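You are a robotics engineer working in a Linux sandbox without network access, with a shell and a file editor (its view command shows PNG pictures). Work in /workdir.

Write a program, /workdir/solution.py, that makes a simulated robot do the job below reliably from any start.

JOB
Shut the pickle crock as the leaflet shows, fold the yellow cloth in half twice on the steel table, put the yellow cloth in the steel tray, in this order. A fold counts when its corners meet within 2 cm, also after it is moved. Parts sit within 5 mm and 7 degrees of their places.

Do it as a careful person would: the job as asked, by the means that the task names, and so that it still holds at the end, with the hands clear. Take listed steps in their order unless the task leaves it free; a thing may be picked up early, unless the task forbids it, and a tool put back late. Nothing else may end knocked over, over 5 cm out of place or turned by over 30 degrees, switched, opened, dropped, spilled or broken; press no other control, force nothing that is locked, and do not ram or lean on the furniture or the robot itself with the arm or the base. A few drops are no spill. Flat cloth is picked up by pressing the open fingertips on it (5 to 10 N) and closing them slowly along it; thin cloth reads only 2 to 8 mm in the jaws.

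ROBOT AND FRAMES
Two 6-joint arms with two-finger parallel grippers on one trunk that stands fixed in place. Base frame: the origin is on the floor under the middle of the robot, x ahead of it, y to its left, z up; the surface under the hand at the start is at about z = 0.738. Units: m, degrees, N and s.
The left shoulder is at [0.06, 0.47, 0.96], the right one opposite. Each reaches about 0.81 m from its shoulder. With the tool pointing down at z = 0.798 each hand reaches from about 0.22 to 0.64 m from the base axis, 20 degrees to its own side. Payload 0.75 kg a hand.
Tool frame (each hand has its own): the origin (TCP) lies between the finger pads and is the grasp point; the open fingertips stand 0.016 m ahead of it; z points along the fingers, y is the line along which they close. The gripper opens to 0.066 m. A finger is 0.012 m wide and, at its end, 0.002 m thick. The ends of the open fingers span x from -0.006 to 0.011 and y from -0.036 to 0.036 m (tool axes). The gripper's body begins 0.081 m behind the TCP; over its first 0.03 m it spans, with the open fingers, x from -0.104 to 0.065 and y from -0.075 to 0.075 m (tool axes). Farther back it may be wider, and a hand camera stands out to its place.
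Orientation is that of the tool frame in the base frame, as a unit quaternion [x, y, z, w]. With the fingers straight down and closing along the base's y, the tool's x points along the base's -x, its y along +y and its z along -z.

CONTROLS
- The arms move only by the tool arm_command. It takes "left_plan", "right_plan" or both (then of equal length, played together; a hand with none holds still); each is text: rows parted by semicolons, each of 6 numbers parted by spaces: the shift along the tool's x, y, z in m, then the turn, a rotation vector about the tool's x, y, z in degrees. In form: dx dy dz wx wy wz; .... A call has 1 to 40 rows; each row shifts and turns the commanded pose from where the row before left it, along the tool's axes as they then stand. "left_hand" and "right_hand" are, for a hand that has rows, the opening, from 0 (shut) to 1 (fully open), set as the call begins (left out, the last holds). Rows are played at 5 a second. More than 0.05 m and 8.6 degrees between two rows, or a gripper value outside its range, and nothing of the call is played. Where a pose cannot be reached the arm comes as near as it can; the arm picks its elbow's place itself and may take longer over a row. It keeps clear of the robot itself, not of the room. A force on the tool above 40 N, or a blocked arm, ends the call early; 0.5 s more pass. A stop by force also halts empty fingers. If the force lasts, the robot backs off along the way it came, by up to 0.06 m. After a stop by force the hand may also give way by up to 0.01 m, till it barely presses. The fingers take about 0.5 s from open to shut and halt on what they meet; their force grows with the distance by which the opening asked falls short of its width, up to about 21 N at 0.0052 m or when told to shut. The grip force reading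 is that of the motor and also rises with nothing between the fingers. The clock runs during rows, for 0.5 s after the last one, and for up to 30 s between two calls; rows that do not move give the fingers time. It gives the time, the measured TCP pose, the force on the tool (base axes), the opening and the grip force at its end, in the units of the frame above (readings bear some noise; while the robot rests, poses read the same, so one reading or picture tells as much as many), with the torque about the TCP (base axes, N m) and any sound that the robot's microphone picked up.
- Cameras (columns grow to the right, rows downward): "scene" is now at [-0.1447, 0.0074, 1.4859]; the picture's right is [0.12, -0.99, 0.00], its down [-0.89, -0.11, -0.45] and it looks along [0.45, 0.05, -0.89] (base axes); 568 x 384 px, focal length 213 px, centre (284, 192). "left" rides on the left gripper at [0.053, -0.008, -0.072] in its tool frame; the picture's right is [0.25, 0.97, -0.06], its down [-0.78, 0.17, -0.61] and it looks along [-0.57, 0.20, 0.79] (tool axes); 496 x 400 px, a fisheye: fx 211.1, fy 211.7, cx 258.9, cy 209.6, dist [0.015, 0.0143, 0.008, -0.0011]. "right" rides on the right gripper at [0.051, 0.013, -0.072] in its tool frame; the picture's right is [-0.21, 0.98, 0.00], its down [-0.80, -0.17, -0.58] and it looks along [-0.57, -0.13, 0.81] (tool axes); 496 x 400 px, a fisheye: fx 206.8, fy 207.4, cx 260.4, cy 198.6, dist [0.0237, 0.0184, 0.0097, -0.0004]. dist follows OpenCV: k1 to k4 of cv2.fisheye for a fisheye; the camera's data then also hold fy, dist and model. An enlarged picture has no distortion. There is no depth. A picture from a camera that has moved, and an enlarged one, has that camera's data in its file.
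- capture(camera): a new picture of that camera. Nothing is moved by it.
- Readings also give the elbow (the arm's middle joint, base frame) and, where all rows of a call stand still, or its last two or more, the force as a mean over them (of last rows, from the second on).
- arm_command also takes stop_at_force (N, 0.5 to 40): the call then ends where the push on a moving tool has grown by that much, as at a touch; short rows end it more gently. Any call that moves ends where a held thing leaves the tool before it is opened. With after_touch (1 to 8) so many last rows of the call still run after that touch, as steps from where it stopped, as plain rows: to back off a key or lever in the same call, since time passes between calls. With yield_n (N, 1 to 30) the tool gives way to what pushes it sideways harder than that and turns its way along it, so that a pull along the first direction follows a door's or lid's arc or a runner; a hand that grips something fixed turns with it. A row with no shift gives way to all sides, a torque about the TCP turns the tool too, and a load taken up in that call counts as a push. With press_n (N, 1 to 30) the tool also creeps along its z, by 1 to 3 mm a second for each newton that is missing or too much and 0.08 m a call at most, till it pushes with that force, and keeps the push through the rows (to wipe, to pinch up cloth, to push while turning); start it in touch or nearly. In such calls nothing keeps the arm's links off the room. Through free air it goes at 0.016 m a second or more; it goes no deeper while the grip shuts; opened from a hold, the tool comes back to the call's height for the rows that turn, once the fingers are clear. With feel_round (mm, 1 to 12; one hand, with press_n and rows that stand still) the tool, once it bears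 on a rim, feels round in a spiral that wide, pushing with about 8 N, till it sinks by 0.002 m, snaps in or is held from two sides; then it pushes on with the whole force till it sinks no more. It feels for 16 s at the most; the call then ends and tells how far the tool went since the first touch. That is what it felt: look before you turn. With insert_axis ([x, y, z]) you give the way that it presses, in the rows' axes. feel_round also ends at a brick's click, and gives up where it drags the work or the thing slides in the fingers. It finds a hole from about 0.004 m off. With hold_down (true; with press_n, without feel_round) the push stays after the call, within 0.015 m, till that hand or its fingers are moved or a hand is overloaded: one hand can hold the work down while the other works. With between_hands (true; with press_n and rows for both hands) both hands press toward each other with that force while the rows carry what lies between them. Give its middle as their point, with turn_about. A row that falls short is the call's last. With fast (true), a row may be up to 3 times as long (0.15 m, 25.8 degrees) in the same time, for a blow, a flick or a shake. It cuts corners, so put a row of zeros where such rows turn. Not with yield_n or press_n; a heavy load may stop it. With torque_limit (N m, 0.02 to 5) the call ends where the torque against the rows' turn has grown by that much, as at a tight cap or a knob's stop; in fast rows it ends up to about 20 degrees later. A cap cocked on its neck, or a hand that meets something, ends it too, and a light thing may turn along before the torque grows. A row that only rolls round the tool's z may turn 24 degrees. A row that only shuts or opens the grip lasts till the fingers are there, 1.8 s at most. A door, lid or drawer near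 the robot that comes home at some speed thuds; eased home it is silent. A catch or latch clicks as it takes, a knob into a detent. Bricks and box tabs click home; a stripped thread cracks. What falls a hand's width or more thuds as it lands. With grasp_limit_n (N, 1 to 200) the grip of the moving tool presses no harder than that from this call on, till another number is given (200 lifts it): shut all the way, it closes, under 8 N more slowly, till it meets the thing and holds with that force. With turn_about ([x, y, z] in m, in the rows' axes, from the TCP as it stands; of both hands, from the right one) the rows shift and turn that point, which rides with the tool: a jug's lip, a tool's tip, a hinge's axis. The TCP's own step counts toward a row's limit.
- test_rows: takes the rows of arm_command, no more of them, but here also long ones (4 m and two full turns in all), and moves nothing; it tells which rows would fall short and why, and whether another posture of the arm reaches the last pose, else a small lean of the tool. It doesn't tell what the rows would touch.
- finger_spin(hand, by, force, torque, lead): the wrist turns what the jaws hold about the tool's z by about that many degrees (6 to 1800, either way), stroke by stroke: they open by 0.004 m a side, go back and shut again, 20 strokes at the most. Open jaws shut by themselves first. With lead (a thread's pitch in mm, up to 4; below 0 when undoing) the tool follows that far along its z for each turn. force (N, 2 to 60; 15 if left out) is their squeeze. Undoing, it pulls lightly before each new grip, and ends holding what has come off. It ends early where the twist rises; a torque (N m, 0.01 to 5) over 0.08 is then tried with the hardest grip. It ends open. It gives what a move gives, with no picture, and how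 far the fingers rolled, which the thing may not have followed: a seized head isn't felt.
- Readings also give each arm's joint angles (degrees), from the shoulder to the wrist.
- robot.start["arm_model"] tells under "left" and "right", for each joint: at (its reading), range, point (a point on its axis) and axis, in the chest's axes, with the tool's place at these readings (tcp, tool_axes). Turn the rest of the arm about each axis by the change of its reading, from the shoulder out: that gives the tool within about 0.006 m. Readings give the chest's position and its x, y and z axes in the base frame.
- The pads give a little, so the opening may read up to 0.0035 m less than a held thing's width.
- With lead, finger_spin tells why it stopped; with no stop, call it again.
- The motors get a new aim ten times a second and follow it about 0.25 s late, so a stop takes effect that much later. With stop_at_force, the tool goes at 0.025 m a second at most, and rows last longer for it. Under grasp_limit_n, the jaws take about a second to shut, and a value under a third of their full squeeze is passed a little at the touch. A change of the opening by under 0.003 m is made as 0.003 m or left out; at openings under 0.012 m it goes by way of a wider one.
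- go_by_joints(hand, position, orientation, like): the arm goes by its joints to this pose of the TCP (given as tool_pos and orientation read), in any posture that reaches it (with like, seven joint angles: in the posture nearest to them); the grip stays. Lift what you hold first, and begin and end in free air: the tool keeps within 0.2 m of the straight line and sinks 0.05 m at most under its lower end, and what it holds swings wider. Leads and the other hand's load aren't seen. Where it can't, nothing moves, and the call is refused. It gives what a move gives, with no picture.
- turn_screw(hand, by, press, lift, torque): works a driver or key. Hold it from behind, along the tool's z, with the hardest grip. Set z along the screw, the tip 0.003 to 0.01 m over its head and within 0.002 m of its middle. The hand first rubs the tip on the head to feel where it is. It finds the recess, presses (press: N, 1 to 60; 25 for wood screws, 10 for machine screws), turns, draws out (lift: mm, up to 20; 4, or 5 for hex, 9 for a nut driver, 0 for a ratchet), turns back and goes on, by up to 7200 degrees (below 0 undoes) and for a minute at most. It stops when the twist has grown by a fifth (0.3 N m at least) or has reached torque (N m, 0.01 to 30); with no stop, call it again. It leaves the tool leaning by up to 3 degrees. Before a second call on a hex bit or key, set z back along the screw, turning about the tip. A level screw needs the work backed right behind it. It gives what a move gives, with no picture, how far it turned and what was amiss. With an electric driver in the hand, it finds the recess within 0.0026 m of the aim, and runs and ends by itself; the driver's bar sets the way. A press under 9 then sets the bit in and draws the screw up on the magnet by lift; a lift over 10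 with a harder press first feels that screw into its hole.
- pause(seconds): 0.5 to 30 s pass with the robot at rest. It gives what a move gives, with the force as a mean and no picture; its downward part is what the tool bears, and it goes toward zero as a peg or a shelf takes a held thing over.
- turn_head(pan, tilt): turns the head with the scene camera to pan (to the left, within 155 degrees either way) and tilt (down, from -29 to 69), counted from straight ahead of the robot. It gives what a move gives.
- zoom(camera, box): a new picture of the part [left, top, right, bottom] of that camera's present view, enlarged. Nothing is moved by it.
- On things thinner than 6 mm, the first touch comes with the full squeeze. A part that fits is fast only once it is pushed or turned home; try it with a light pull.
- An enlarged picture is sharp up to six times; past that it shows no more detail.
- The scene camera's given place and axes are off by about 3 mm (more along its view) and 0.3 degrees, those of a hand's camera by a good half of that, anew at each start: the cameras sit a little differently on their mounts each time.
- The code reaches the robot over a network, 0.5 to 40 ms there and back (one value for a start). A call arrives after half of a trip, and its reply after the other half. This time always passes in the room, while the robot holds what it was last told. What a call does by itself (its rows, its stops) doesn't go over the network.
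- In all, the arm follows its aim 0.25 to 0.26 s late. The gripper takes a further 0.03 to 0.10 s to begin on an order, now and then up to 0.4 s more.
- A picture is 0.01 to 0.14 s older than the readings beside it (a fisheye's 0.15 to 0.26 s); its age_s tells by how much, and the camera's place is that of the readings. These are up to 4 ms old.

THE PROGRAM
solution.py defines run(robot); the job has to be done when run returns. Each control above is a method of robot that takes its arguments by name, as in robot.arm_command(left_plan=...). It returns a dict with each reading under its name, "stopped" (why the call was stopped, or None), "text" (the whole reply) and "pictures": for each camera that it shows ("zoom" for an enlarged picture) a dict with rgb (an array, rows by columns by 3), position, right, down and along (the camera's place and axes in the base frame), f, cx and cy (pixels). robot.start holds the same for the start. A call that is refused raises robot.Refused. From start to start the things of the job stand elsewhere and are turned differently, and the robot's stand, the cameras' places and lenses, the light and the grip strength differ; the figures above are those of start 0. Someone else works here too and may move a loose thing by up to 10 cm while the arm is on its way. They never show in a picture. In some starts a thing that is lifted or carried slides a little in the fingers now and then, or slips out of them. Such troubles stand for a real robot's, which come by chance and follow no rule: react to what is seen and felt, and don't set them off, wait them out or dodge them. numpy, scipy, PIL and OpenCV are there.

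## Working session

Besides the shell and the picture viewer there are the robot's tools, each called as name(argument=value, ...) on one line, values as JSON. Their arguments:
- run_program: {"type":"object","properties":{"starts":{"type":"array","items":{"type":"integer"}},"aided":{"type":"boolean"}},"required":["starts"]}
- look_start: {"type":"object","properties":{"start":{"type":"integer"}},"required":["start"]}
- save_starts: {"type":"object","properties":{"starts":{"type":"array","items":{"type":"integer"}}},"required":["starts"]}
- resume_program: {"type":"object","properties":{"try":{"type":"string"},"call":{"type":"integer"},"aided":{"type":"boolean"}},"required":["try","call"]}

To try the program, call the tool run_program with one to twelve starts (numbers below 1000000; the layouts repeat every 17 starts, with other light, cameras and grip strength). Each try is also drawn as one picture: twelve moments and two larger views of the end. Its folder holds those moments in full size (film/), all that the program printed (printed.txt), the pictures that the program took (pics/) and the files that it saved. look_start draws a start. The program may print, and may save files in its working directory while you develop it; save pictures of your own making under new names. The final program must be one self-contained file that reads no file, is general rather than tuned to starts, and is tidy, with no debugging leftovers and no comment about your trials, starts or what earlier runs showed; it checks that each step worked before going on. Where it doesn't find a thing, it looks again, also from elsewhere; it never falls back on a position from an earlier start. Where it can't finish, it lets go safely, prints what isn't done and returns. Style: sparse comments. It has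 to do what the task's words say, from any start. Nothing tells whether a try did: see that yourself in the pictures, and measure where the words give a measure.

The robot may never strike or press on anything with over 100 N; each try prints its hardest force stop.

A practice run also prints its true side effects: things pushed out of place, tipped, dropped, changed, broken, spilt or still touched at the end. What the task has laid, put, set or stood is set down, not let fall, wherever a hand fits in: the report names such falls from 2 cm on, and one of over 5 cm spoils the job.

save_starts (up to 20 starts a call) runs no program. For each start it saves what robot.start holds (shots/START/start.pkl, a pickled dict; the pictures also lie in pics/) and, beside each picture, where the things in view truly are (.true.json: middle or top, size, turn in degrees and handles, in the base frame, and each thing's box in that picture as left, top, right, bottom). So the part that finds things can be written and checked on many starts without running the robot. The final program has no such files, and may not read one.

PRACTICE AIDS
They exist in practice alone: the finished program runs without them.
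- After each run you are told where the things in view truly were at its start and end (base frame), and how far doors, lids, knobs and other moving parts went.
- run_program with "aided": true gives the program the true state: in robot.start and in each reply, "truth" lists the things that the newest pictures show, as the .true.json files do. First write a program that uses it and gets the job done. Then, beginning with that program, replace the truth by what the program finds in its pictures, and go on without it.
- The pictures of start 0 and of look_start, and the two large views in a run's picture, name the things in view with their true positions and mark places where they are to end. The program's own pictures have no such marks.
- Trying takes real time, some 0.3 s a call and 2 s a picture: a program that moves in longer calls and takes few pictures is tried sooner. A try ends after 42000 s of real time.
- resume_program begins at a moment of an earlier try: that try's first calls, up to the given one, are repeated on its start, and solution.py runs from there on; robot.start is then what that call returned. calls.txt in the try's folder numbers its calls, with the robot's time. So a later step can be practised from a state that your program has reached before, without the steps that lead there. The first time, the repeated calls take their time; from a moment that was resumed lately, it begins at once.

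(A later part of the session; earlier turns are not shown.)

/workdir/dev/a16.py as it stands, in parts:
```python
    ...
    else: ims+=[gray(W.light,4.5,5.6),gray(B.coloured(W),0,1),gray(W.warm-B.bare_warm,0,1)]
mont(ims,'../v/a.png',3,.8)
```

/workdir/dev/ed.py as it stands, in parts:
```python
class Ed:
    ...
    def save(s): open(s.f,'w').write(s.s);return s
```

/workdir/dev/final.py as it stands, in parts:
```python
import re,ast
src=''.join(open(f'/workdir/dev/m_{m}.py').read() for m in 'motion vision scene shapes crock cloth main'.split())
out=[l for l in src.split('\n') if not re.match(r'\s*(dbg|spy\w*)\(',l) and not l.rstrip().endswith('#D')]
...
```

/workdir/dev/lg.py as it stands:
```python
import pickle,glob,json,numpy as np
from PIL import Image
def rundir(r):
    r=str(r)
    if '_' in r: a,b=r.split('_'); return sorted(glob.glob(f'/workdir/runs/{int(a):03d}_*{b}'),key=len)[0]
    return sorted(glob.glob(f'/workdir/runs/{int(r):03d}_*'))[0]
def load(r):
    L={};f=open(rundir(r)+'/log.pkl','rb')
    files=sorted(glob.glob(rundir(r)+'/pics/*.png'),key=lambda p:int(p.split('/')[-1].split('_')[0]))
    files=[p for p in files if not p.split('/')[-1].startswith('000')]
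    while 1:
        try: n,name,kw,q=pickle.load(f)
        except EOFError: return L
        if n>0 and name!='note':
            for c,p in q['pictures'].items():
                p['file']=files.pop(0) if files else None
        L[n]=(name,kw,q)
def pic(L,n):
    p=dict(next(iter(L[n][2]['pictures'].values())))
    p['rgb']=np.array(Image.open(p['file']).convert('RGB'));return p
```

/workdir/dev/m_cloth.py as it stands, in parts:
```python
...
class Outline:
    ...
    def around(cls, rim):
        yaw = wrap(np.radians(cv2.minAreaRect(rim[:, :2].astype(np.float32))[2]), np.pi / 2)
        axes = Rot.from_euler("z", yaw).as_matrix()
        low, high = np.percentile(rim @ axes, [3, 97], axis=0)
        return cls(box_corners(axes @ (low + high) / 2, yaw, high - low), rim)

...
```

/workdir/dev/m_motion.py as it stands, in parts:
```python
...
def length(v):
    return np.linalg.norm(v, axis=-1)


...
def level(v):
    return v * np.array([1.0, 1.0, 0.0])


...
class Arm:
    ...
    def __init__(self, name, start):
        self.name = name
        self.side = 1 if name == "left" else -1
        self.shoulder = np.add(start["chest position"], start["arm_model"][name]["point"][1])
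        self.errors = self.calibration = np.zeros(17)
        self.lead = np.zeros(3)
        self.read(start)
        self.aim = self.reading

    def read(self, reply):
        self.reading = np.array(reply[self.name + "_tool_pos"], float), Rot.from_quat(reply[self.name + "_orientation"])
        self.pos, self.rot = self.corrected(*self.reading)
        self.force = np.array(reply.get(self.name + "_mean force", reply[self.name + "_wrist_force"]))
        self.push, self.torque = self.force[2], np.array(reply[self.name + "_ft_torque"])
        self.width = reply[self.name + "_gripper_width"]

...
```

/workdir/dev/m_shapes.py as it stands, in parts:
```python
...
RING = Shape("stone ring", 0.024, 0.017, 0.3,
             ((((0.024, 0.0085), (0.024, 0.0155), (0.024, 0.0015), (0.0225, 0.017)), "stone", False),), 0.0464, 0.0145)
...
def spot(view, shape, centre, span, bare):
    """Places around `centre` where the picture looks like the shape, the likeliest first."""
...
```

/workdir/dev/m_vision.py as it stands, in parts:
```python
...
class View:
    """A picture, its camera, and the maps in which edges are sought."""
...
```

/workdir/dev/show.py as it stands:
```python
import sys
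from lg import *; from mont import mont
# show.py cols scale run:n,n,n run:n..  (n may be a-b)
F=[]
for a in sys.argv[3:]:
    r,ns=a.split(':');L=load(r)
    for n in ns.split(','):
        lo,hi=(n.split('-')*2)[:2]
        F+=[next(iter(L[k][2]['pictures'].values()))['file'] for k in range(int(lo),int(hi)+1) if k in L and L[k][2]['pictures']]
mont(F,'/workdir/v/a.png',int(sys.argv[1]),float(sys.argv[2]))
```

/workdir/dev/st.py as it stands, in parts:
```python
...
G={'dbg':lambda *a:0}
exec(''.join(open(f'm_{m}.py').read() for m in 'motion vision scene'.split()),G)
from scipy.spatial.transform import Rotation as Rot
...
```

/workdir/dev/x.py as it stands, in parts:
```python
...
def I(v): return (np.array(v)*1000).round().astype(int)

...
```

run_program(starts=[18,19,33,22,23,26,27,28,29,17,24,25], aided=true)

```text
start 18: the program ran to its end; ended at 397 s after 266 calls; force stops 0; side effects: none; picture: runs/061_start18/film.png
truly, at the start (base frame, m): wooden disc middle [0.422, 0.33, 0.776], turned -90.0 degrees; stone ring middle [0.445, 0.195, 0.764], turned -114.0 degrees; stone ring middle [0.554, 0.188, 0.764], turned -104.0 degrees; crock lid middle [0.342, 0.228, 0.776], turned -90.0 degrees; yellow cloth middle [0.468, -0.052, 0.749], its own corners [[0.306, 0.135, 0.748], [0.509, -0.113, 0.749], [0.602, -0.261, 0.748], [0.603, 0.138, 0.749]], 84% lying open; steel table top [0.6, -0.061, 0.747], turned -90.0 degrees; cloth tray top [0.442, -0.417, 0.751], turned -91.0 degrees; crock work board middle [0.446, 0.274, 0.751], turned -90.0 degrees; pickle crock middle [0.549, 0.316, 0.805], turned -90.0 degrees; steel tray middle [0.442, -0.417, 0.758], turned -91.0 degrees
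truly, at the end (base frame, m): wooden disc middle [0.422, 0.33, 0.776], turned -90.0 degrees; stone ring middle [0.445, 0.195, 0.764], turned -114.0 degrees; stone ring middle [0.554, 0.188, 0.764], turned -104.0 degrees; crock lid middle [0.342, 0.228, 0.776], turned -90.0 degrees; yellow cloth middle [0.45, -0.419, 0.758], its own corners [[0.545, -0.365, 0.756], [0.544, -0.355, 0.752], [0.541, -0.356, 0.768], [0.534, -0.351, 0.752]], 25% lying open; steel table top [0.6, -0.061, 0.747], turned -90.0 degrees; cloth tray top [0.442, -0.417, 0.751], turned -91.0 degrees; steel tray middle [0.442, -0.417, 0.758], turned -91.0 degrees; pickle crock middle [0.549, 0.316, 0.805], turned -90.0 degrees; crock work board middle [0.446, 0.274, 0.751], turned -90.0 degrees

start 19: the program ran to its end; ended at 266 s after 176 calls; force stops 0; side effects: none; picture: runs/061_start19/film.png
truly, at the start (base frame, m): wooden disc middle [0.351, 0.365, 0.764], turned -114.0 degrees; stone ring middle [0.422, 0.167, 0.752], turned -15.0 degrees; stone ring middle [0.685, 0.167, 0.744], turned 126.0 degrees; crock lid middle [0.323, 0.223, 0.764], turned -92.0 degrees; yellow cloth middle [0.417, -0.063, 0.739], its own corners [[0.287, 0.134, 0.737], [0.271, -0.264, 0.74], [0.393, -0.135, 0.738], [0.582, 0.124, 0.737]], 87% lying open; steel table top [0.57, -0.075, 0.736], turned -92.0 degrees; cloth tray top [0.421, -0.4, 0.74], turned -85.0 degrees; crock work board middle [0.429, 0.266, 0.74], turned -92.0 degrees; pickle crock middle [0.533, 0.303, 0.793], turned -92.0 degrees
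truly, at the end (base frame, m): wooden disc middle [0.351, 0.365, 0.764], turned -114.0 degrees; stone ring middle [0.422, 0.167, 0.752], turned -15.0 degrees; stone ring middle [0.685, 0.167, 0.744], turned 126.0 degrees; crock lid middle [0.323, 0.223, 0.764], turned -92.0 degrees; yellow cloth middle [0.434, -0.014, 0.742], its own corners [[0.599, 0.049, 0.739], [0.248, 0.056, 0.739], [0.249, 0.051, 0.739], [0.604, 0.052, 0.737]], 47% lying open; steel table top [0.57, -0.075, 0.736], turned -92.0 degrees; cloth tray top [0.421, -0.4, 0.74], turned -85.0 degrees; crock work board middle [0.429, 0.266, 0.74], turned -92.0 degrees; steel tray middle [0.421, -0.4, 0.747], turned -85.0 degrees; pickle crock middle [0.533, 0.303, 0.793], turned -92.0 degrees; pickle crock leaflet middle [0.705, -0.128, 0.869], turned -88.0 degrees
truly, parts that move: light switch rocker turns from -7 (shut) to 7 (open) degrees: 7 at the start, 7 to 7 on the way, 7 at the end
Trying again: the lower layer is not in the fingers
Trying again: a pose is out of reach
Trying again: the cloth's edge is not where it was

start 33: the program ran to its end; ended at 183 s after 136 calls; force stops 0; side effects: none; picture: runs/061_start33/film.png
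truly, at the start (base frame, m): wooden disc middle [0.464, 0.429, 0.771], turned -78.0 degrees; stone ring middle [0.56, 0.26, 0.759], turned -91.0 degrees; stone ring middle [0.733, 0.344, 0.751], turned -164.0 degrees; crock lid middle [0.418, 0.288, 0.771], turned -91.0 degrees; yellow cloth middle [0.513, -0.01, 0.743], its own corners [[0.376, 0.194, 0.743], [0.355, -0.202, 0.747], [0.653, -0.215, 0.743], [0.67, 0.183, 0.744]], 100% lying open; steel table top [0.671, -0.006, 0.743], turned -91.0 degrees; cloth tray top [0.503, -0.324, 0.747], turned -89.0 degrees; crock work board middle [0.523, 0.333, 0.747], turned -91.0 degrees; steel tray middle [0.503, -0.324, 0.754], turned -89.0 degrees; pickle crock middle [0.627, 0.372, 0.8], turned -91.0 degrees
truly, at the end (base frame, m): wooden disc middle [0.627, 0.373, 0.825], turned -82.0 degrees; stone ring middle [0.626, 0.372, 0.819], turned -123.0 degrees; stone ring middle [0.733, 0.344, 0.751], turned -164.0 degrees; crock lid middle [0.418, 0.288, 0.771], turned -91.0 degrees; yellow cloth middle [0.513, -0.01, 0.743], its own corners [[0.376, 0.194, 0.743], [0.355, -0.202, 0.747], [0.653, -0.215, 0.743], [0.67, 0.183, 0.744]], 100% lying open; steel table top [0.671, -0.006, 0.743], turned -91.0 degrees; cloth tray top [0.503, -0.324, 0.747], turned -89.0 degrees; crock work board middle [0.523, 0.333, 0.747], turned -91.0 degrees; steel tray middle [0.503, -0.324, 0.754], turned -89.0 degrees; pickle crock middle [0.627, 0.372, 0.8], turned -91.0 degrees
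Trying again: the stone ring is not in sight
Trying again: the stone ring is not in sight
Trying again: the stone ring is not in sight
Trying again: the stone ring is not in sight
Trying again: the stone ring is not in sight
Trying again: the stone ring is not in sight

start 22: the program ran to its end; ended at 352 s after 248 calls; force stops 0; side effects: none; picture: runs/061_start22/film.png
truly, at the start (base frame, m): wooden disc middle [0.353, 0.369, 0.775], turned -75.0 degrees; stone ring middle [0.469, 0.216, 0.763], turned -86.0 degrees; stone ring middle [0.568, 0.213, 0.763], turned -21.0 degrees; crock lid middle [0.326, 0.231, 0.775], turned -86.0 degrees; yellow cloth middle [0.465, -0.062, 0.747], its own corners [[0.312, 0.13, 0.747], [0.324, -0.267, 0.751], [0.622, -0.254, 0.747], [0.606, 0.143, 0.748]], 100% lying open; steel table top [0.605, -0.038, 0.746], turned -86.0 degrees; cloth tray top [0.458, -0.4, 0.75], turned -92.0 degrees; crock work board middle [0.426, 0.285, 0.75], turned -86.0 degrees; pickle crock middle [0.526, 0.334, 0.804], turned -86.0 degrees
truly, at the end (base frame, m): wooden disc middle [0.353, 0.369, 0.775], turned -75.0 degrees; stone ring middle [0.469, 0.216, 0.763], turned -86.0 degrees; stone ring middle [0.568, 0.213, 0.763], turned -21.0 degrees; crock lid middle [0.326, 0.231, 0.775], turned -86.0 degrees; yellow cloth middle [0.469, -0.407, 0.756], its own corners [[0.559, -0.338, 0.753], [0.568, -0.339, 0.753], [0.561, -0.349, 0.757], [0.559, -0.339, 0.751]], 24% lying open; steel table top [0.605, -0.038, 0.746], turned -86.0 degrees; cloth tray top [0.458, -0.4, 0.75], turned -92.0 degrees; steel tray middle [0.458, -0.4, 0.757], turned -92.0 degrees; pickle crock middle [0.526, 0.334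, 0.804], turned -86.0 degrees; crock work board middle [0.426, 0.285, 0.75], turned -86.0 degrees
Trying again: the lower layer is not in the fingers

start 23: the program ran to its end; ended at 299 s after 209 calls; force stops 0; side effects: none; picture: runs/061_start23/film.png
truly, at the start (base frame, m): wooden disc middle [0.354, 0.387, 0.771], turned -78.0 degrees; stone ring middle [0.524, 0.215, 0.76], turned -93.0 degrees; stone ring middle [0.597, 0.224, 0.76], turned -164.0 degrees; crock lid middle [0.369, 0.231, 0.772], turned -84.0 degrees; yellow cloth middle [0.543, -0.055, 0.744], its own corners [[0.38, 0.129, 0.744], [0.412, -0.267, 0.748], [0.709, -0.239, 0.744], [0.676, 0.15, 0.744]], 100% lying open; steel table top [0.655, -0.031, 0.743], turned -84.0 degrees; cloth tray top [0.577, -0.367, 0.747], turned -89.0 degrees; crock work board middle [0.468, 0.287, 0.747], turned -84.0 degrees
truly, at the end (base frame, m): wooden disc middle [0.355, 0.387, 0.771], turned -78.0 degrees; stone ring middle [0.524, 0.215, 0.76], turned -93.0 degrees; stone ring middle [0.597, 0.224, 0.76], turned -164.0 degrees; crock lid middle [0.426, 0.305, 0.772], turned -93.0 degrees; yellow cloth middle [0.568, -0.356, 0.755], its own corners [[0.656, -0.282, 0.75], [0.662, -0.281, 0.759], [0.661, -0.296, 0.764], [0.652, -0.281, 0.748]], 25% lying open; steel table top [0.655, -0.031, 0.743], turned -84.0 degrees; cloth tray top [0.577, -0.367, 0.747], turned -89.0 degrees; pickle crock middle [0.566, 0.339, 0.801], turned -84.0 degrees; steel tray middle [0.577, -0.367, 0.754], turned -89.0 degrees; crock work board middle [0.468, 0.287, 0.747], turned -84.0 degrees

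start 26: the program ran to its end; ended at 332 s after 230 calls; force stops 0; side effects: none; picture: runs/061_start26/film.png
truly, at the start (base frame, m): wooden disc middle [0.426, 0.297, 0.767], turned -110.0 degrees; stone ring middle [0.441, 0.129, 0.755], turned -9.0 degrees; stone ring middle [0.627, 0.124, 0.751], turned 57.0 degrees; crock lid middle [0.338, 0.17, 0.767], turned -95.0 degrees; yellow cloth middle [0.425, -0.126, 0.739], its own corners [[0.296, 0.083, 0.739], [0.258, -0.312, 0.743], [0.555, -0.337, 0.739], [0.59, 0.059, 0.74]], 100% lying open; steel table top [0.569, -0.141, 0.738], turned -95.0 degrees; cloth tray top [0.423, -0.456, 0.742], turned -94.0 degrees; crock work board middle [0.446, 0.207, 0.742], turned -95.0 degrees; pickle crock middle [0.552, 0.239, 0.796], turned -95.0 degrees; steel tray middle [0.423, -0.456, 0.749], turned -94.0 degrees
truly, at the end (base frame, m): wooden disc middle [0.426, 0.297, 0.767], turned -110.0 degrees; stone ring middle [0.441, 0.129, 0.755], turned -9.0 degrees; stone ring middle [0.627, 0.124, 0.751], turned 57.0 degrees; crock lid middle [0.338, 0.17, 0.767], turned -95.0 degrees; yellow cloth middle [0.428, -0.46, 0.748], its own corners [[0.525, -0.411, 0.744], [0.532, -0.415, 0.744], [0.529, -0.426, 0.75], [0.517, -0.396, 0.743]], 24% lying open; steel table top [0.569, -0.141, 0.738], turned -95.0 degrees; cloth tray top [0.423, -0.456, 0.742], turned -94.0 degrees; steel tray middle [0.423, -0.456, 0.749], turned -94.0 degrees

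start 27: the program ran to its end; ended at 327 s after 223 calls; force stops 0; side effects: none; picture: runs/061_start27/film.png
truly, at the start (base frame, m): wooden disc middle [0.352, 0.491, 0.768], turned -148.0 degrees; stone ring middle [0.457, 0.341, 0.756], turned -83.0 degrees; stone ring middle [0.591, 0.335, 0.755], turned -127.0 degrees; crock lid middle [0.313, 0.35, 0.768], turned -83.0 degrees; yellow cloth middle [0.447, 0.067, 0.74], its own corners [[0.281, 0.248, 0.74], [0.319, -0.146, 0.744], [0.615, -0.114, 0.74], [0.574, 0.281, 0.741]], 100% lying open; steel table top [0.603, 0.094, 0.74], turned -83.0 degrees; cloth tray top [0.457, -0.294, 0.743], turned -89.0 degrees; pickle crock middle [0.508, 0.462, 0.797], turned -83.0 degrees; crock work board middle [0.411, 0.408, 0.743], turned -83.0 degrees
truly, at the end (base frame, m): wooden disc middle [0.352, 0.491, 0.768], turned -148.0 degrees; stone ring middle [0.457, 0.341, 0.756], turned -83.0 degrees; stone ring middle [0.591, 0.335, 0.755], turned -127.0 degrees; crock lid middle [0.313, 0.35, 0.768], turned -83.0 degrees; yellow cloth middle [0.458, -0.298, 0.751], its own corners [[0.551, -0.233, 0.746], [0.556, -0.232, 0.752], [0.55, -0.234, 0.753], [0.554, -0.233, 0.744]], 24% lying open; steel table top [0.603, 0.094, 0.74], turned -83.0 degrees; cloth tray top [0.457, -0.294, 0.743], turned -89.0 degrees; pickle crock middle [0.508, 0.462, 0.797], turned -83.0 degrees; crock work board middle [0.411, 0.408, 0.743], turned -83.0 degrees; steel tray middle [0.457, -0.294, 0.75], turned -89.0 degrees

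start 28: the program ran to its end; ended at 319 s after 217 calls; force stops 0; side effects: none; picture: runs/061_start28/film.png
truly, at the start (base frame, m): wooden disc middle [0.419, 0.402, 0.776], turned -52.0 degrees; stone ring middle [0.464, 0.201, 0.764], turned -52.0 degrees; stone ring middle [0.698, 0.21, 0.756], turned 47.0 degrees; crock lid middle [0.37, 0.258, 0.776], turned -94.0 degrees; yellow cloth middle [0.448, -0.043, 0.749], its own corners [[0.315, 0.163, 0.749], [0.285, -0.232, 0.752], [0.582, -0.251, 0.749], [0.609, 0.146, 0.749]], 100% lying open; steel table top [0.607, -0.048, 0.748], turned -94.0 degrees; cloth tray top [0.466, -0.378, 0.752], turned -105.0 degrees; crock work board middle [0.477, 0.297, 0.752], turned -94.0 degrees; pickle crock middle [0.583, 0.332, 0.805], turned -94.0 degrees; steel tray middle [0.466, -0.378, 0.759], turned -105.0 degrees
truly, at the end (base frame, m): wooden disc middle [0.419, 0.402, 0.776], turned -52.0 degrees; stone ring middle [0.464, 0.201, 0.764], turned -52.0 degrees; stone ring middle [0.698, 0.21, 0.756], turned 47.0 degrees; crock lid middle [0.37, 0.258, 0.776], turned -94.0 degrees; yellow cloth middle [0.459, -0.368, 0.757], its own corners [[0.563, -0.318, 0.754], [0.567, -0.324, 0.76], [0.562, -0.331, 0.762], [0.564, -0.319, 0.753]], 24% lying open; steel table top [0.607, -0.048, 0.748], turned -94.0 degrees; cloth tray top [0.466, -0.378, 0.752], turned -105.0 degrees; steel tray middle [0.466, -0.378, 0.759], turned -105.0 degrees; crock work board middle [0.477, 0.297, 0.752], turned -94.0 degrees; pickle crock middle [0.583, 0.332, 0.805], turned -94.0 degrees

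start 29: the program ran to its end; ended at 385 s after 276 calls; force stops 0; side effects: none; picture: runs/061_start29/film.png
truly, at the start (base frame, m): wooden disc middle [0.475, 0.447, 0.778], turned -96.0 degrees; stone ring middle [0.501, 0.3, 0.766], turned -44.0 degrees; stone ring middle [0.732, 0.301, 0.758], turned 173.0 degrees; crock lid middle [0.385, 0.355, 0.778], turned -96.0 degrees; yellow cloth middle [0.446, 0.055, 0.75], its own corners [[0.313, 0.261, 0.75], [0.285, -0.135, 0.754], [0.582, -0.153, 0.75], [0.607, 0.244, 0.751]], 100% lying open; steel table top [0.61, 0.04, 0.75], turned -96.0 degrees; cloth tray top [0.449, -0.284, 0.754], turned -106.0 degrees; steel tray middle [0.449, -0.284, 0.761], turned -106.0 degrees; crock work board middle [0.493, 0.39, 0.754], turned -96.0 degrees
truly, at the end (base frame, m): wooden disc middle [0.475, 0.447, 0.778], turned -96.0 degrees; stone ring middle [0.501, 0.3, 0.766], turned -44.0 degrees; stone ring middle [0.732, 0.301, 0.758], turned 173.0 degrees; crock lid middle [0.385, 0.355, 0.778], turned -96.0 degrees; yellow cloth middle [0.449, -0.279, 0.76], its own corners [[0.546, -0.227, 0.756], [0.555, -0.231, 0.757], [0.547, -0.232, 0.766], [0.553, -0.224, 0.754]], 25% lying open; steel table top [0.61, 0.04, 0.75], turned -96.0 degrees; cloth tray top [0.449, -0.284, 0.754], turned -106.0 degrees; crock work board middle [0.493, 0.39, 0.754], turned -96.0 degrees; pickle crock middle [0.6, 0.421, 0.807], turned -96.0 degrees; steel tray middle [0.449, -0.284, 0.761], turned -106.0 degrees
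Trying again: the lower layer is not in the fingers

start 17: the program ran to its end; ended at 306 s after 221 calls; force stops 0; side effects: none; picture: runs/061_start17/film.png
truly, at the start (base frame, m): wooden disc middle [0.398, 0.345, 0.767], turned -89.0 degrees; stone ring middle [0.528, 0.217, 0.755], turned -78.0 degrees; stone ring middle [0.599, 0.233, 0.752], turned -84.0 degrees; crock lid middle [0.32, 0.242, 0.767], turned -89.0 degrees; yellow cloth middle [0.428, -0.04, 0.739], its own corners [[0.29, 0.163, 0.739], [0.27, -0.233, 0.743], [0.568, -0.244, 0.739], [0.584, 0.153, 0.739]], 100% lying open; steel table top [0.585, -0.041, 0.738], turned -89.0 degrees; cloth tray top [0.464, -0.397, 0.742], turned -103.0 degrees; crock work board middle [0.423, 0.291, 0.742], turned -89.0 degrees; pickle crock middle [0.525, 0.335, 0.796], turned -89.0 degrees; steel tray middle [0.464, -0.397, 0.749], turned -103.0 degrees
truly, at the end (base frame, m): wooden disc middle [0.398, 0.345, 0.767], turned -89.0 degrees; stone ring middle [0.528, 0.217, 0.755], turned -78.0 degrees; stone ring middle [0.599, 0.233, 0.752], turned -84.0 degrees; crock lid middle [0.32, 0.242, 0.767], turned -89.0 degrees; yellow cloth middle [0.457, -0.391, 0.748], its own corners [[0.566, -0.339, 0.745], [0.555, -0.33, 0.749], [0.543, -0.326, 0.755], [0.568, -0.342, 0.743]], 25% lying open; steel table top [0.585, -0.041, 0.738], turned -89.0 degrees; cloth tray top [0.464, -0.397, 0.742], turned -103.0 degrees; steel tray middle [0.464, -0.397, 0.749], turned -103.0 degrees; pickle crock middle [0.525, 0.335, 0.796], turned -89.0 degrees; crock work board middle [0.423, 0.291, 0.742], turned -89.0 degrees

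start 24: the program ran to its end; ended at 364 s after 249 calls; force stops 0; side effects: none; picture: runs/061_start24/film.png
truly, at the start (base frame, m): wooden disc middle [0.34, 0.374, 0.763], turned -16.0 degrees; stone ring middle [0.484, 0.213, 0.751], turned -84.0 degrees; stone ring middle [0.571, 0.192, 0.751], turned -179.0 degrees; crock lid middle [0.357, 0.229, 0.763], turned -85.0 degrees; yellow cloth middle [0.496, -0.047, 0.736], its own corners [[0.332, 0.136, 0.736], [0.366, -0.259, 0.739], [0.663, -0.23, 0.736], [0.626, 0.166, 0.736]], 100% lying open; steel table top [0.641, -0.035, 0.735], turned -85.0 degrees; cloth tray top [0.502, -0.39, 0.739], turned -77.0 degrees; crock work board middle [0.456, 0.285, 0.739], turned -85.0 degrees; pickle crock middle [0.555, 0.336, 0.792], turned -85.0 degrees; steel tray middle [0.502, -0.39, 0.746], turned -77.0 degrees
truly, at the end (base frame, m): wooden disc middle [0.34, 0.374, 0.763], turned -16.0 degrees; stone ring middle [0.484, 0.213, 0.751], turned -84.0 degrees; stone ring middle [0.571, 0.192, 0.751], turned -179.0 degrees; crock lid middle [0.357, 0.229, 0.763], turned -85.0 degrees; yellow cloth middle [0.508, -0.398, 0.745], its own corners [[0.584, -0.31, 0.742], [0.583, -0.307, 0.751], [0.581, -0.321, 0.752], [0.585, -0.313, 0.74]], 24% lying open; steel table top [0.641, -0.035, 0.735], turned -85.0 degrees; cloth tray top [0.502, -0.39, 0.739], turned -77.0 degrees; steel tray middle [0.502, -0.39, 0.746], turned -77.0 degrees; pickle crock middle [0.555, 0.336, 0.792], turned -85.0 degrees; crock work board middle [0.456, 0.285, 0.739], turned -85.0 degrees

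start 25: the program ran to its end; ended at 315 s after 212 calls; force stops 0; side effects: none; picture: runs/061_start25/film.png
truly, at the start (base frame, m): wooden disc middle [0.459, 0.389, 0.765], turned -90.0 degrees; stone ring middle [0.471, 0.257, 0.752], turned 86.0 degrees; stone ring middle [0.642, 0.259, 0.752], turned 176.0 degrees; crock lid middle [0.379, 0.287, 0.764], turned -90.0 degrees; yellow cloth middle [0.495, -0.011, 0.737], its own corners [[0.352, 0.189, 0.737], [0.342, -0.207, 0.74], [0.64, -0.211, 0.737], [0.647, 0.186, 0.737]], 100% lying open; steel table top [0.638, -0.001, 0.736], turned -90.0 degrees; cloth tray top [0.502, -0.33, 0.74], turned -88.0 degrees; crock work board middle [0.483, 0.334, 0.74], turned -90.0 degrees; steel tray middle [0.502, -0.33, 0.747], turned -88.0 degrees; pickle crock middle [0.586, 0.376, 0.793], turned -90.0 degrees
truly, at the end (base frame, m): wooden disc middle [0.459, 0.389, 0.765], turned -90.0 degrees; stone ring middle [0.471, 0.257, 0.752], turned 86.0 degrees; stone ring middle [0.642, 0.259, 0.752], turned 176.0 degrees; crock lid middle [0.379, 0.287, 0.764], turned -90.0 degrees; yellow cloth middle [0.508, -0.334, 0.747], its own corners [[0.592, -0.256, 0.742], [0.598, -0.257, 0.748], [0.599, -0.269, 0.753], [0.593, -0.257, 0.741]], 24% lying open; steel table top [0.638, -0.001, 0.736], turned -90.0 degrees; cloth tray top [0.502, -0.33, 0.74], turned -88.0 degrees; crock work board middle [0.483, 0.334, 0.74], turned -90.0 degrees; pickle crock middle [0.586, 0.376, 0.793], turned -90.0 degrees; steel tray middle [0.502, -0.33, 0.747], turned -88.0 degrees
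```

```bash
cd /workdir/dev; ./d3 061 18 19 33 22 23 26 27 28 29 17 24 25
```

```text
== 18 strip [-13 6 12] [-396 -3 8] [-379 4 15] c [-1 21] trim [-8 11] [4 0] pinch [2.7 2.3] [16 15] lifted [-2 9 6] [4 11 27] c [7 -1] seen [-2 17] [-6 0] 
  154 over [-46 -3 19] swept [-19 3 26] [-1 11 1] 
  197 FOLD2 [-15 8] [-4 10] [-2 12] [3 1 17 1] 0.26 max 17 20 slid [-15 8] [-4 10] [-2 12] [3 1 17 1] 0.26 max 17 20 [-23 199] 5 slid [-14 8] [-3 10] [0 12] [3 1 17 1] 0.26 max 16 20 [-8 9] 0 trim [0 2] pinch [3.8] [13] out -23 0.68 
  266 TRAY [-11 14] [-4 9] [-1 10] [9 5 21 5] 0.25 max 18 18 [8 -2] 0
== 19 strip [5 3 1] [-346 9 1] [-348 13 1] c [1 5] trim [-2 5] [6 0] pinch [9.8 10.9] [19 22] lifted [-42 2 -20] [-6 13 8] 
  145 SETBACK the lower layer is not in the fingers strip [5 3 1] [-350 2 3] [-351 7 3] c [-4 -2] trim [-1 6] [6 0] 
  158 STOP ["right hand out of reach, approached as far as the arm can: row 5 (row 5: the arm would meet the robot's body; short by 0.005 m and 0.0 degrees)"] 
  158 SETBACK a pose is out of reach strip [5 3 1] [-350 2 3] [-351 7 3] c [-4 -2] 
  167 SETBACK the cloth's edge is not where it was strip [5 3 1] [-350 2 3] [-351 7 3] c [-4 -2] edge_miss:1036 < <genexpr>:1042 < sight:1042 < hover:1053 < press:1059 < pinch:1086 < take_near_end:1203 < fold:1269 < persist:40 < main:1395 < run:1373 Setback("the cloth's edge is not where it was")
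== 33 find {'rock': [array([630, 366])], 'disc': [array([466, 424])], 'ring': [array([562, 254])], ' lid': [array([420, 282])]} measure disc [1 1 -2] tilt [0. -0.] 0 1.0 measure disc [1 0 -2] tilt [0. -0.] 0 1.0 held disc [1 1 -4] tilt [-0.1 0.5] 0 0.75 [0 -1 0] 14.5 measure rock [1 1 -3] tilt [0.1 0.1] 0 0.89 
  40 over [0 1 7] lower [-1 -1 -50] 45 [-0.1 0. 3.6] find {'rock': [array([630, 366])], 'disc': [], 'ring': [array([562, 254])], ' lid': [array([420, 282])]} measure ring [0 1 -2] tilt [0. 0.] 0 0.93 measure ring [0 -1 -2] tilt [-0. -0.] 0 0.92 held ring [2 0 -4] tilt [-2. 0.4] 0 0.72 [0 0 0] 46.5 measure rock [1 1 -3] tilt [0.1 0.1] 0 0.89 
  71 over [-1 1 -1] lower [0 0 -28] 21 [1.1 -0. 0.] find {'rock': [array([628, 366])], 'disc': [], 'ring': [], ' lid': [array([420, 282])]} find {'rock': [array([628, 366])], 'disc': [], 'ring': [], ' lid': []} find {'rock': [array([630, 368])], 'disc': [], 'ring': [], ' lid': [array([424, 286])]} find {'rock': [array([630, 368])], 'disc': [], 'ring': [], ' lid': [array([420, 284])]} 
  88 SETBACK the stone ring is not in sight find {'rock': [array([628, 366])], 'disc': [], 'ring': [], ' lid': [array([420, 282])]} find {'rock': [array([628, 366])], 'disc': [], 'ring': [], ' lid': []} find {'rock': [array([628, 366])], 'disc': [], 'ring': [], ' lid': [array([420, 286])]} find {'rock': [array([628, 366])], 'disc': [], 'ring': [], ' lid': [array([420, 284])]} 
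  96 SETBACK the stone ring is not in sight find {'rock': [array([628, 366])], 'disc': [], 'ring': [], ' lid': [array([420, 282])]} find {'rock': [array([628, 366])], 'disc': [], 'ring': [], ' lid': []} find {'rock': [array([630, 368])], 'disc': [], 'ring': [], ' lid': [array([420, 286])]} find {'rock': [array([630, 368])], 'disc': [], 'ring': [], ' lid': [array([420, 284])]} 
  104 SETBACK the stone ring is not in sight find {'rock': [array([628, 366])], 'disc': [], 'ring': [], ' lid': [array([420, 282])]} find {'rock': [array([628, 366])], 'disc': [], 'ring': [], ' lid': []} find {'rock': [array([630, 368])], 'disc': [], 'ring': [], ' lid': [array([420, 286])]} find {'rock': [array([630, 368])], 'disc': [], 'ring': [], ' lid': [array([420, 284])]} 
  112 SETBACK the stone ring is not in sight find {'rock': [array([628, 366])], 'disc': [], 'ring': [], ' lid': [array([420, 282])]} find {'rock': [array([628, 366])], 'disc': [], 'ring': [], ' lid': []} find {'rock': [array([630, 368])], 'disc': [], 'ring': [], ' lid': [array([420, 286])]} find {'rock': [array([630, 368])], 'disc': [], 'ring': [], ' lid': [array([422, 284])]} 
  120 SETBACK the stone ring is not in sight find {'rock': [array([628, 366])], 'disc': [], 'ring': [], ' lid': [array([420, 282])]} find {'rock': [array([628, 366])], 'disc': [], 'ring': [], ' lid': []} find {'rock': [array([630, 368])], 'disc': [], 'ring': [], ' lid': [array([424, 286])]} find {'rock': [array([630, 368])], 'disc': [], 'ring': [], ' lid': [array([420, 284])]} 
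  128 SETBACK the stone ring is not in sight find {'rock': [array([628, 366])], 'disc': [], 'ring': [], ' lid': [array([420, 282])]} find {'rock': [array([628, 366])], 'disc': [], 'ring': [], ' lid': []} find {'rock': [array([630, 368])], 'disc': [], 'ring': [], ' lid': [array([420, 286])]} find {'rock': [array([630, 368])], 'disc': [], 'ring': [], ' lid': [array([420, 284])]} find:711 < put_in:917 < <lambda>:926 < persist:40 < shut:926 < main:1394 < run:1373 Setback('the stone ring is not in sight')
== 22 strip [0 -2 1] [-370 -6 1] [-366 4 4] c [47 13] trim [-2 4] [-9 0] pinch [11.8 6.5] [15 19] lifted [-76 -34 -42] [-52 13 20] 
  102 SETBACK the lower layer is not in the fingers strip [0 -2 1] [-375 -23 1] [-372 -6 4] c [46 18] trim [-1 2] [-7 -1] pinch [4.9 4.2] [16 19] lifted [-49 16 -3] [-60 24 2] c [57 4] seen [-5 -2] [-8 -1] 
  148 over [13 -26 14] swept [-21 -13 22] [3 0 15] 
  190 FOLD2 [1 -2] [0 -3] [6 4] [3 4 7 1] 0.25 max 9 10 slid [1 -2] [0 -3] [6 4] [3 4 7 1] 0.25 max 9 10 [-46 163] 6 slid [1 -2] [1 -5] [8 2] [3 4 7 1] 0.26 max 10 10 [-5 14] 1 trim [0 1] pinch [4.9] [7] out -27 0.82 
  248 TRAY [0 -1] [2 -11] [9 -1] [7 7 11 5] 0.24 max 12 13 [11 -7] 0
== 23 strip [-1 2 72] [-356 35 1] [-353 41 8] c [-1 7] trim [-4 4] [-1 0] pinch [4.6 10.6] [21 16] lifted [-3 11 -2] [-10 12 6] c [8 0] seen [-3 2] [-3 -1] 
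  108 over [-34 -15 16] swept [-10 -6 24] [-1 3 21] 
  150 FOLD2 [-3 0] [3 -2] [6 5] [3 12 16 1] 0.25 max 10 16 slid [-3 0] [3 -2] [6 5] [3 12 16 1] 0.25 max 10 16 [-131 201] 4 slid [-3 0] [3 -2] [7 4] [3 12 16 1] 0.25 max 11 16 [-1 13] 1 trim [0 0] pinch [6.8] [7] out -14 0.54 
  209 TRAY [-4 1] [5 -14] [6 1] [7 16 21 5] 0.25 max 17 24 [-9 11] 0
== 26 strip [-15 0 1] [-344 -33 1] [-339 -23 5] c [-1 9] trim [1 3] [6 1] pinch [2.8 2.2] [24 18] lifted [1 7 -2] [3 6 32] c [10 -2] seen [-2 2] [-6 0] 
  122 over [-41 -12 20] swept [2 -4 13] [11 5 6] 
  166 FOLD2 [-8 4] [5 -2] [5 9] [3 2 9 1] 0.26 max 14 16 slid [-8 4] [5 -2] [5 9] [3 2 9 1] 0.26 max 14 16 [18 245] 21 slid [-6 7] [2 -4] [5 5] [3 3 9 1] 0.26 max 14 16 [-1 13] 1 trim [0 1] pinch [6.8] [12] out -24 0.77 
  230 TRAY [-8 15] [4 -15] [7 -4] [6 6 12 5] 0.24 max 32 33 [5 -4] 0
== 27 strip [4 -2 1] [-393 7 1] [-395 9 8] c [-1 3] trim [1 7] [-5 0] pinch [3.4 10.] [24 15] lifted [1 9 10] [-6 16 1] c [1 2] seen [-1 0] [-6 1] 
  115 over [-42 -14 18] swept [-12 -9 14] [-5 3 23] 
  161 FOLD2 [3 -2] [-3 1] [5 3] [3 10 10 1] 0.26 max 8 11 slid [3 -2] [-3 1] [5 3] [3 10 10 1] 0.26 max 8 11 [-30 81] -2 slid [3 -2] [-4 0] [5 3] [3 10 10 1] 0.26 max 9 12 [-7 20] 1 trim [0 -1] pinch [6.6] [3] out -10 0.6 
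  223 TRAY [3 0] [-1 -1] [5 1] [7 13 14 5] 0.24 max 6 10 [1 -4] 0
== 28 strip [2 -5 1] [-394 -6 1] [-393 -1 5] c [-2 5] trim [-3 1] [-3 0] pinch [3.2 3.6] [20 19] lifted [-1 8 -1] [-1 7 4] c [5 -1] seen [-2 0] [-7 -2] 
  108 over [-43 -20 19] swept [-10 -21 20] [-3 -10 18] 
  151 FOLD2 [2 -5] [4 -8] [6 -4] [2 8 10 1] 0.26 max 9 12 slid [2 -5] [4 -8] [6 -4] [2 8 10 1] 0.26 max 9 12 [-80 163] 24 slid [0 -5] [1 -9] [5 -6] [2 8 10 1] 0.26 max 9 12 [-9 13] 1 trim [0 -2] pinch [5.] [8] out -21 0.92 
  217 TRAY [1 -1] [-1 -13] [4 -6] [6 12 14 5] 0.24 max 13 15 [-7 10] 0
== 29 strip [3 -2 0] [-393 4 0] [-393 8 6] c [1 8] trim [-9 5] [3 0] pinch [11.2 6.4] [12 14] lifted [-48 1 -43] [-6 13 20] 
  105 SETBACK the lower layer is not in the fingers strip [2 -2 0] [-395 -3 0] [-397 5 7] c [3 13] trim [-6 4] [5 0] pinch [5.2 4.] [19 12] lifted [-10 15 -7] [-7 17 22] c [0 5] seen [0 5] [-5 2] 
  157 over [-35 -17 19] swept [-39 2 23] [3 7 17] 
  206 FOLD2 [7 -5] [-3 8] [8 10] [2 4 11 0] 0.26 max 16 20 slid [7 -5] [-3 8] [8 10] [2 4 11 0] 0.26 max 16 20 [-78 86] 24 slid [5 -7] [0 8] [11 6] [2 4 11 0] 0.27 max 16 19 [-10 7] 2 trim [0 -1] pinch [7.6] [2] out -21 0.49 
  276 TRAY [7 3] [1 -5] [9 -4] [6 7 16 4] 0.25 max 10 16 [0 5] 0
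== 17 strip [4 -8 1] [-392 8 1] [-394 10 8] c [-2 6] trim [-1 0] [-2 0] pinch [6.9 10.5] [19 26] lifted [0 6 -2] [-3 15 14] c [5 3] seen [-2 -1] [-4 0] 
  111 over [-43 -18 14] swept [-25 1 10] [-14 5 18] 
  154 FOLD2 [2 -6] [-21 7] [-7 7] [3 7 13 1] 0.27 max 26 29 slid [2 -6] [-21 7] [-7 7] [3 7 13 1] 0.27 max 26 29 [-79 186] 11 slid [1 -7] [-20 10] [-6 8] [3 7 12 1] 0.27 max 27 29 [-7 9] 1 trim [0 -1] pinch [3.6] [12] out -14 0.44 
  221 TRAY [2 -3] [-23 13] [-11 9] [7 11 17 5] 0.25 max 30 32 [-7 6] 0
== 24 strip [2 -4 1] [-359 17 1] [-359 20 7] c [-1 5] trim [-1 1] [-6 0] pinch [4.2 4.7] [20 11] lifted [-2 12 -3] [-5 15 6] c [3 4] seen [-4 1] [-7 1] 
  131 over [-42 -13 15] swept [-15 4 20] [-6 8 18] 
  176 FOLD2 [1 -3] [-8 3] [-3 7] [3 12 11 1] 0.26 max 11 15 slid [1 -3] [-8 3] [-3 7] [3 12 11 1] 0.26 max 11 15 [-25 223] -7 slid [1 -3] [-9 2] [-4 7] [3 12 12 1] 0.27 max 11 16 [-6 11] 1 trim [0 1] pinch [4.6] [12] out -25 0.51 
  249 TRAY [1 -3] [-3 -11] [-1 3] [7 16 17 5] 0.24 max 14 15 [6 -8] 0
== 25 strip [0 -5 1] [-361 11 1] [-361 17 7] c [2 7] trim [-5 3] [0 0] pinch [4.2 4.2] [21 18] lifted [-3 14 1] [-10 16 8] c [7 4] seen [-2 -2] [-8 -3] 
  111 over [-37 -19 19] swept [-11 -9 21] [1 2 18] 
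  155 FOLD2 [2 -4] [3 -3] [7 3] [2 7 10 1] 0.26 max 9 10 slid [2 -4] [3 -3] [7 3] [2 7 10 1] 0.26 max 9 10 [-71 130] 9 slid [1 -3] [2 -3] [7 3] [2 7 10 1] 0.26 max 8 10 [-8 13] 1 trim [0 0] pinch [7.3] [13] out -19 0.72 
  212 TRAY [1 -1] [7 -13] [6 -1] [6 12 17 5] 0.24 max 15 18 [6 -4] 0
```

```bash
cd /workdir/dev; for s in 26 29; do grep -E " (pinch|look)" ../runs/061_start$s/dbg.txt | tail -3; done; python show.py 4 0.65 061_start33:79,82,85,88; grep find ../runs/061_start33/dbg.txt | cut -c1-8 | head -7 | tr '\n' ' '; sed -n '/^def spot/,/^def fit_thing/p' m_shapes.py
```

```text
182 look [ 432 -228] [196 150] -2.7 [ 1  3 10  7]
187 look [ 432 -228] [196 150] -2.7 [ 1  3 10  8]
220 pinch [6.8] [12]
232 look [491 -62] [194 152] -14.1 [ 2 14  4  4]
237 look [491 -62] [194 152] -14.2 [ 2 14  4  4]
266 pinch [7.6] [2]
24 find  57 find  82 find  84 find  86 find  88 find  90 find  def spot(view, shape, centre, span, bare):
    """Places around `centre` where the picture looks like the shape, the likeliest first."""
    (((radius, height), *_), kind, _), cell = shape.edges[0], 0.002
    points = grid(centre + height * UP, 0, *np.add(span, 0.06), cell)
    pixels = view.pixel(points)
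    image = view.stone if kind == "stone" else np.clip((view.warm - bare - 0.15) / 0.2, 0, 1)
    top = sample(image, pixels) * view.shows(pixels)
    out = length(grid(np.zeros(3), 0, 0.07, 0.07, cell)[1:, 1:]) - radius

    def band(low, high):
        kernel = (out > low) & (out < high)
        return cv2.filter2D(top, -1, kernel / kernel.sum())

    core, rim, around = band(-1, -0.01), band(-0.007, -0.001), band(0.003, 0.01)
    score = np.minimum(rim - around, rim - band(-0.018, -0.009) if shape is CROCK else 2 * core - 1 if kind == "warm" else core)
    peaks = (score == ndi.maximum_filter(score, 21)) & (score > shape.likeness)
    return list(points[peaks][np.argsort(-score[peaks])] - height * UP)


def fit_thing(view, guess, spread, reach):
```

```bash
cd /workdir/dev; python show.py 4 0.65 061_start33:82,84,86,88
```

```text
(no output)
```

View /workdir/v/a.png

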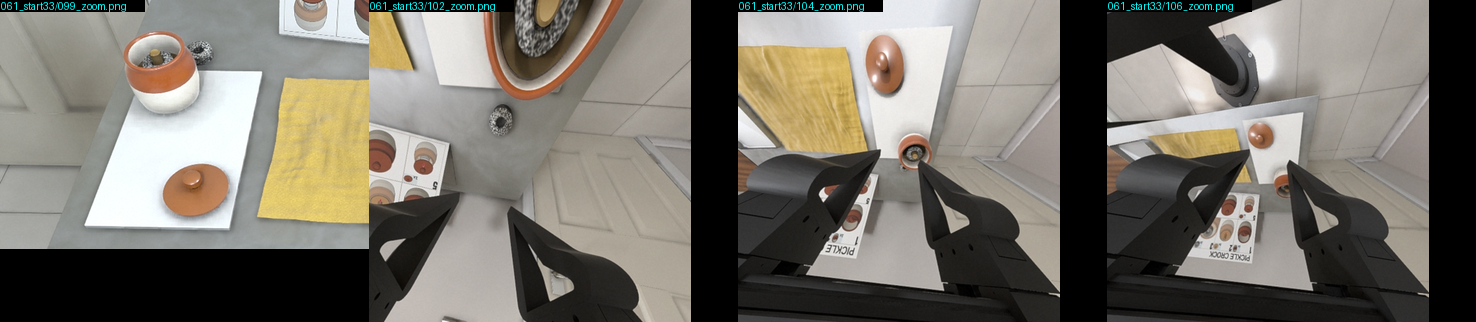

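```bash
cd /workdir/dev; cat > a34.py <<'EOF'
from lg import *
dbg=lambda *a:0
exec(''.join(open(f'm_{m}.py').read() for m in 'motion vision scene shapes'.split()).replace('    return list(points[peaks]','    pk=(score == ndi.maximum_filter(score, 21)) & (score > .05);print([((p[:2]*1000).round(),round(float(s),2),round(float(c),2),round(float(r),2),round(float(a),2)) for p,s,c,r,a in zip(points[pk],score[pk],core[pk],rim[pk],around[pk])])\n    return list(points[peaks]'))
L=load('061_start33');I=[]
for n in (24,82,84):
    p=pic(L,n);v=View(p,length(np.array([.55 if n<84 else .77,.33,.75])-p['position']));print(v.scale);spot(v,RING,np.array([.573,.33,.751]),(.3,.22),0)
    I+=[cv2.resize(v.rgb,(400,300)),cv2.resize((v.stone*255).astype(np.uint8),(400,300))[...,None].repeat(3,2)]
Image.fromarray(np.hstack(I[2:])).save('../v/a.png')
EOF
python a34.py
```

```text
897.9663808522963
[(array([563., 254.]), 0.54, 0.65, 0.63, 0.09), (array([701., 400.]), 0.15, 0.15, 0.16, 0.0), (array([725., 334.]), 0.28, 0.53, 0.33, 0.05)]
897.8863661885297
[(array([705., 400.]), 0.2, 0.2, 0.25, 0.06), (array([727., 336.]), 0.27, 0.53, 0.33, 0.05)]
494.34330001305983
[(array([635., 364.]), 0.13, 0.14, 0.16, 0.02), (array([729., 322.]), 0.16, 0.16, 0.18, 0.01)]
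```

View /workdir/v/a.png

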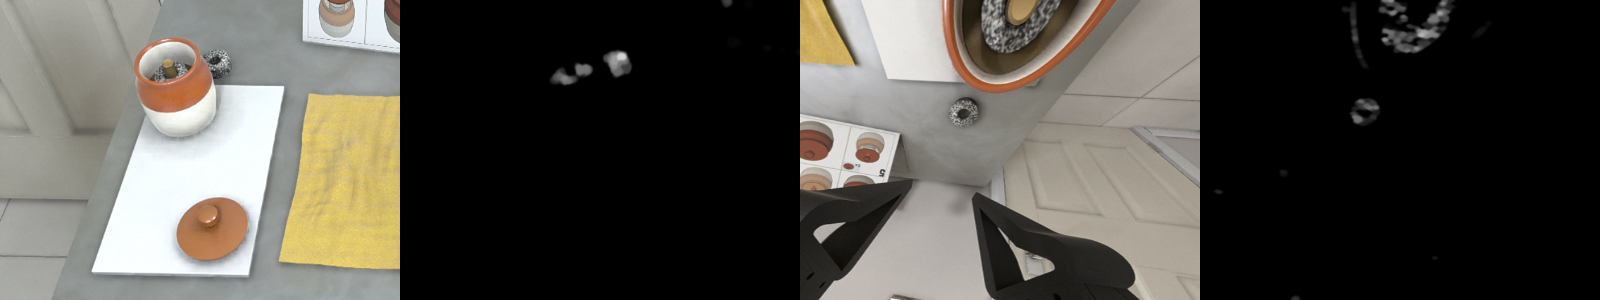

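```bash
cd /workdir/dev; cat > a34.py <<'EOF'
from lg import *
from multiprocessing import Pool
dbg=lambda *a:0
exec(''.join(open(f'm_{m}.py').read() for m in 'motion vision scene shapes'.split()).replace('    return list(points[peaks]','    pk=(score == ndi.maximum_filter(score, 21)) & (score > .03);return list(zip(points[pk],score[pk]))\n    return list(points[peaks]'))
def f(d):
    r=d.split('/')[-1];L=load(r);T=L[0][2]['truth'];B=[t for t in T if t['name']=='crock work board'][0]['centre']
    ns=[int(l.split()[0]) for l in open(d+'/dbg.txt') if l.split()[1]=='find']
    if not ns: return
    p=pic(L,ns[0]);v=View(p,(np.array(B)-p['position'])@p['along']);R=np.array([t['centre'] for t in T if t['name']=='stone ring'])
    S=spot(v,RING,np.add(B,[.05,0,.004]),(.3,.22),0);t=[s for q,s in S if length(level(R-q)).min()<.03];fp=[s for q,s in S if length(level(R-q)).min()>=.03]
    return r[1:].replace('_start',':'),[int(s*100) for s in t],int(100*max(fp,default=0))
print(*[x for x in Pool(6).map(f,sum((sorted(glob.glob(f'/workdir/runs/{k}_*')) for k in('045','046','047','048','060')),[])) if x])
EOF
python a34.py
```

```text
('46:0', [57, 48], 11) ('46:12', [65, 55], 13) ('46:16', [76, 53], 17) ('46:6', [50, 49], 13) ('47:11', [53, 35], 15) ('47:16', [77, 52], 20) ('47:2', [76, 64], 10) ('48:11', [53, 36], 15) ('48:33', [51, 30], 14) ('48:9', [80, 78], 19) ('60:1', [77, 68], 17) ('60:10', [78, 79], 19) ('60:11', [53, 35], 13) ('60:13', [81, 73], 21) ('60:14', [62, 64], 16) ('60:15', [69, 63], 12) ('60:16', [76, 52], 20) ('60:2', [76, 65], 10) ('60:3', [47, 55], 14) ('60:4', [77, 65], 14) ('60:7', [77, 76], 13) ('60:8', [76, 75], 18)
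```

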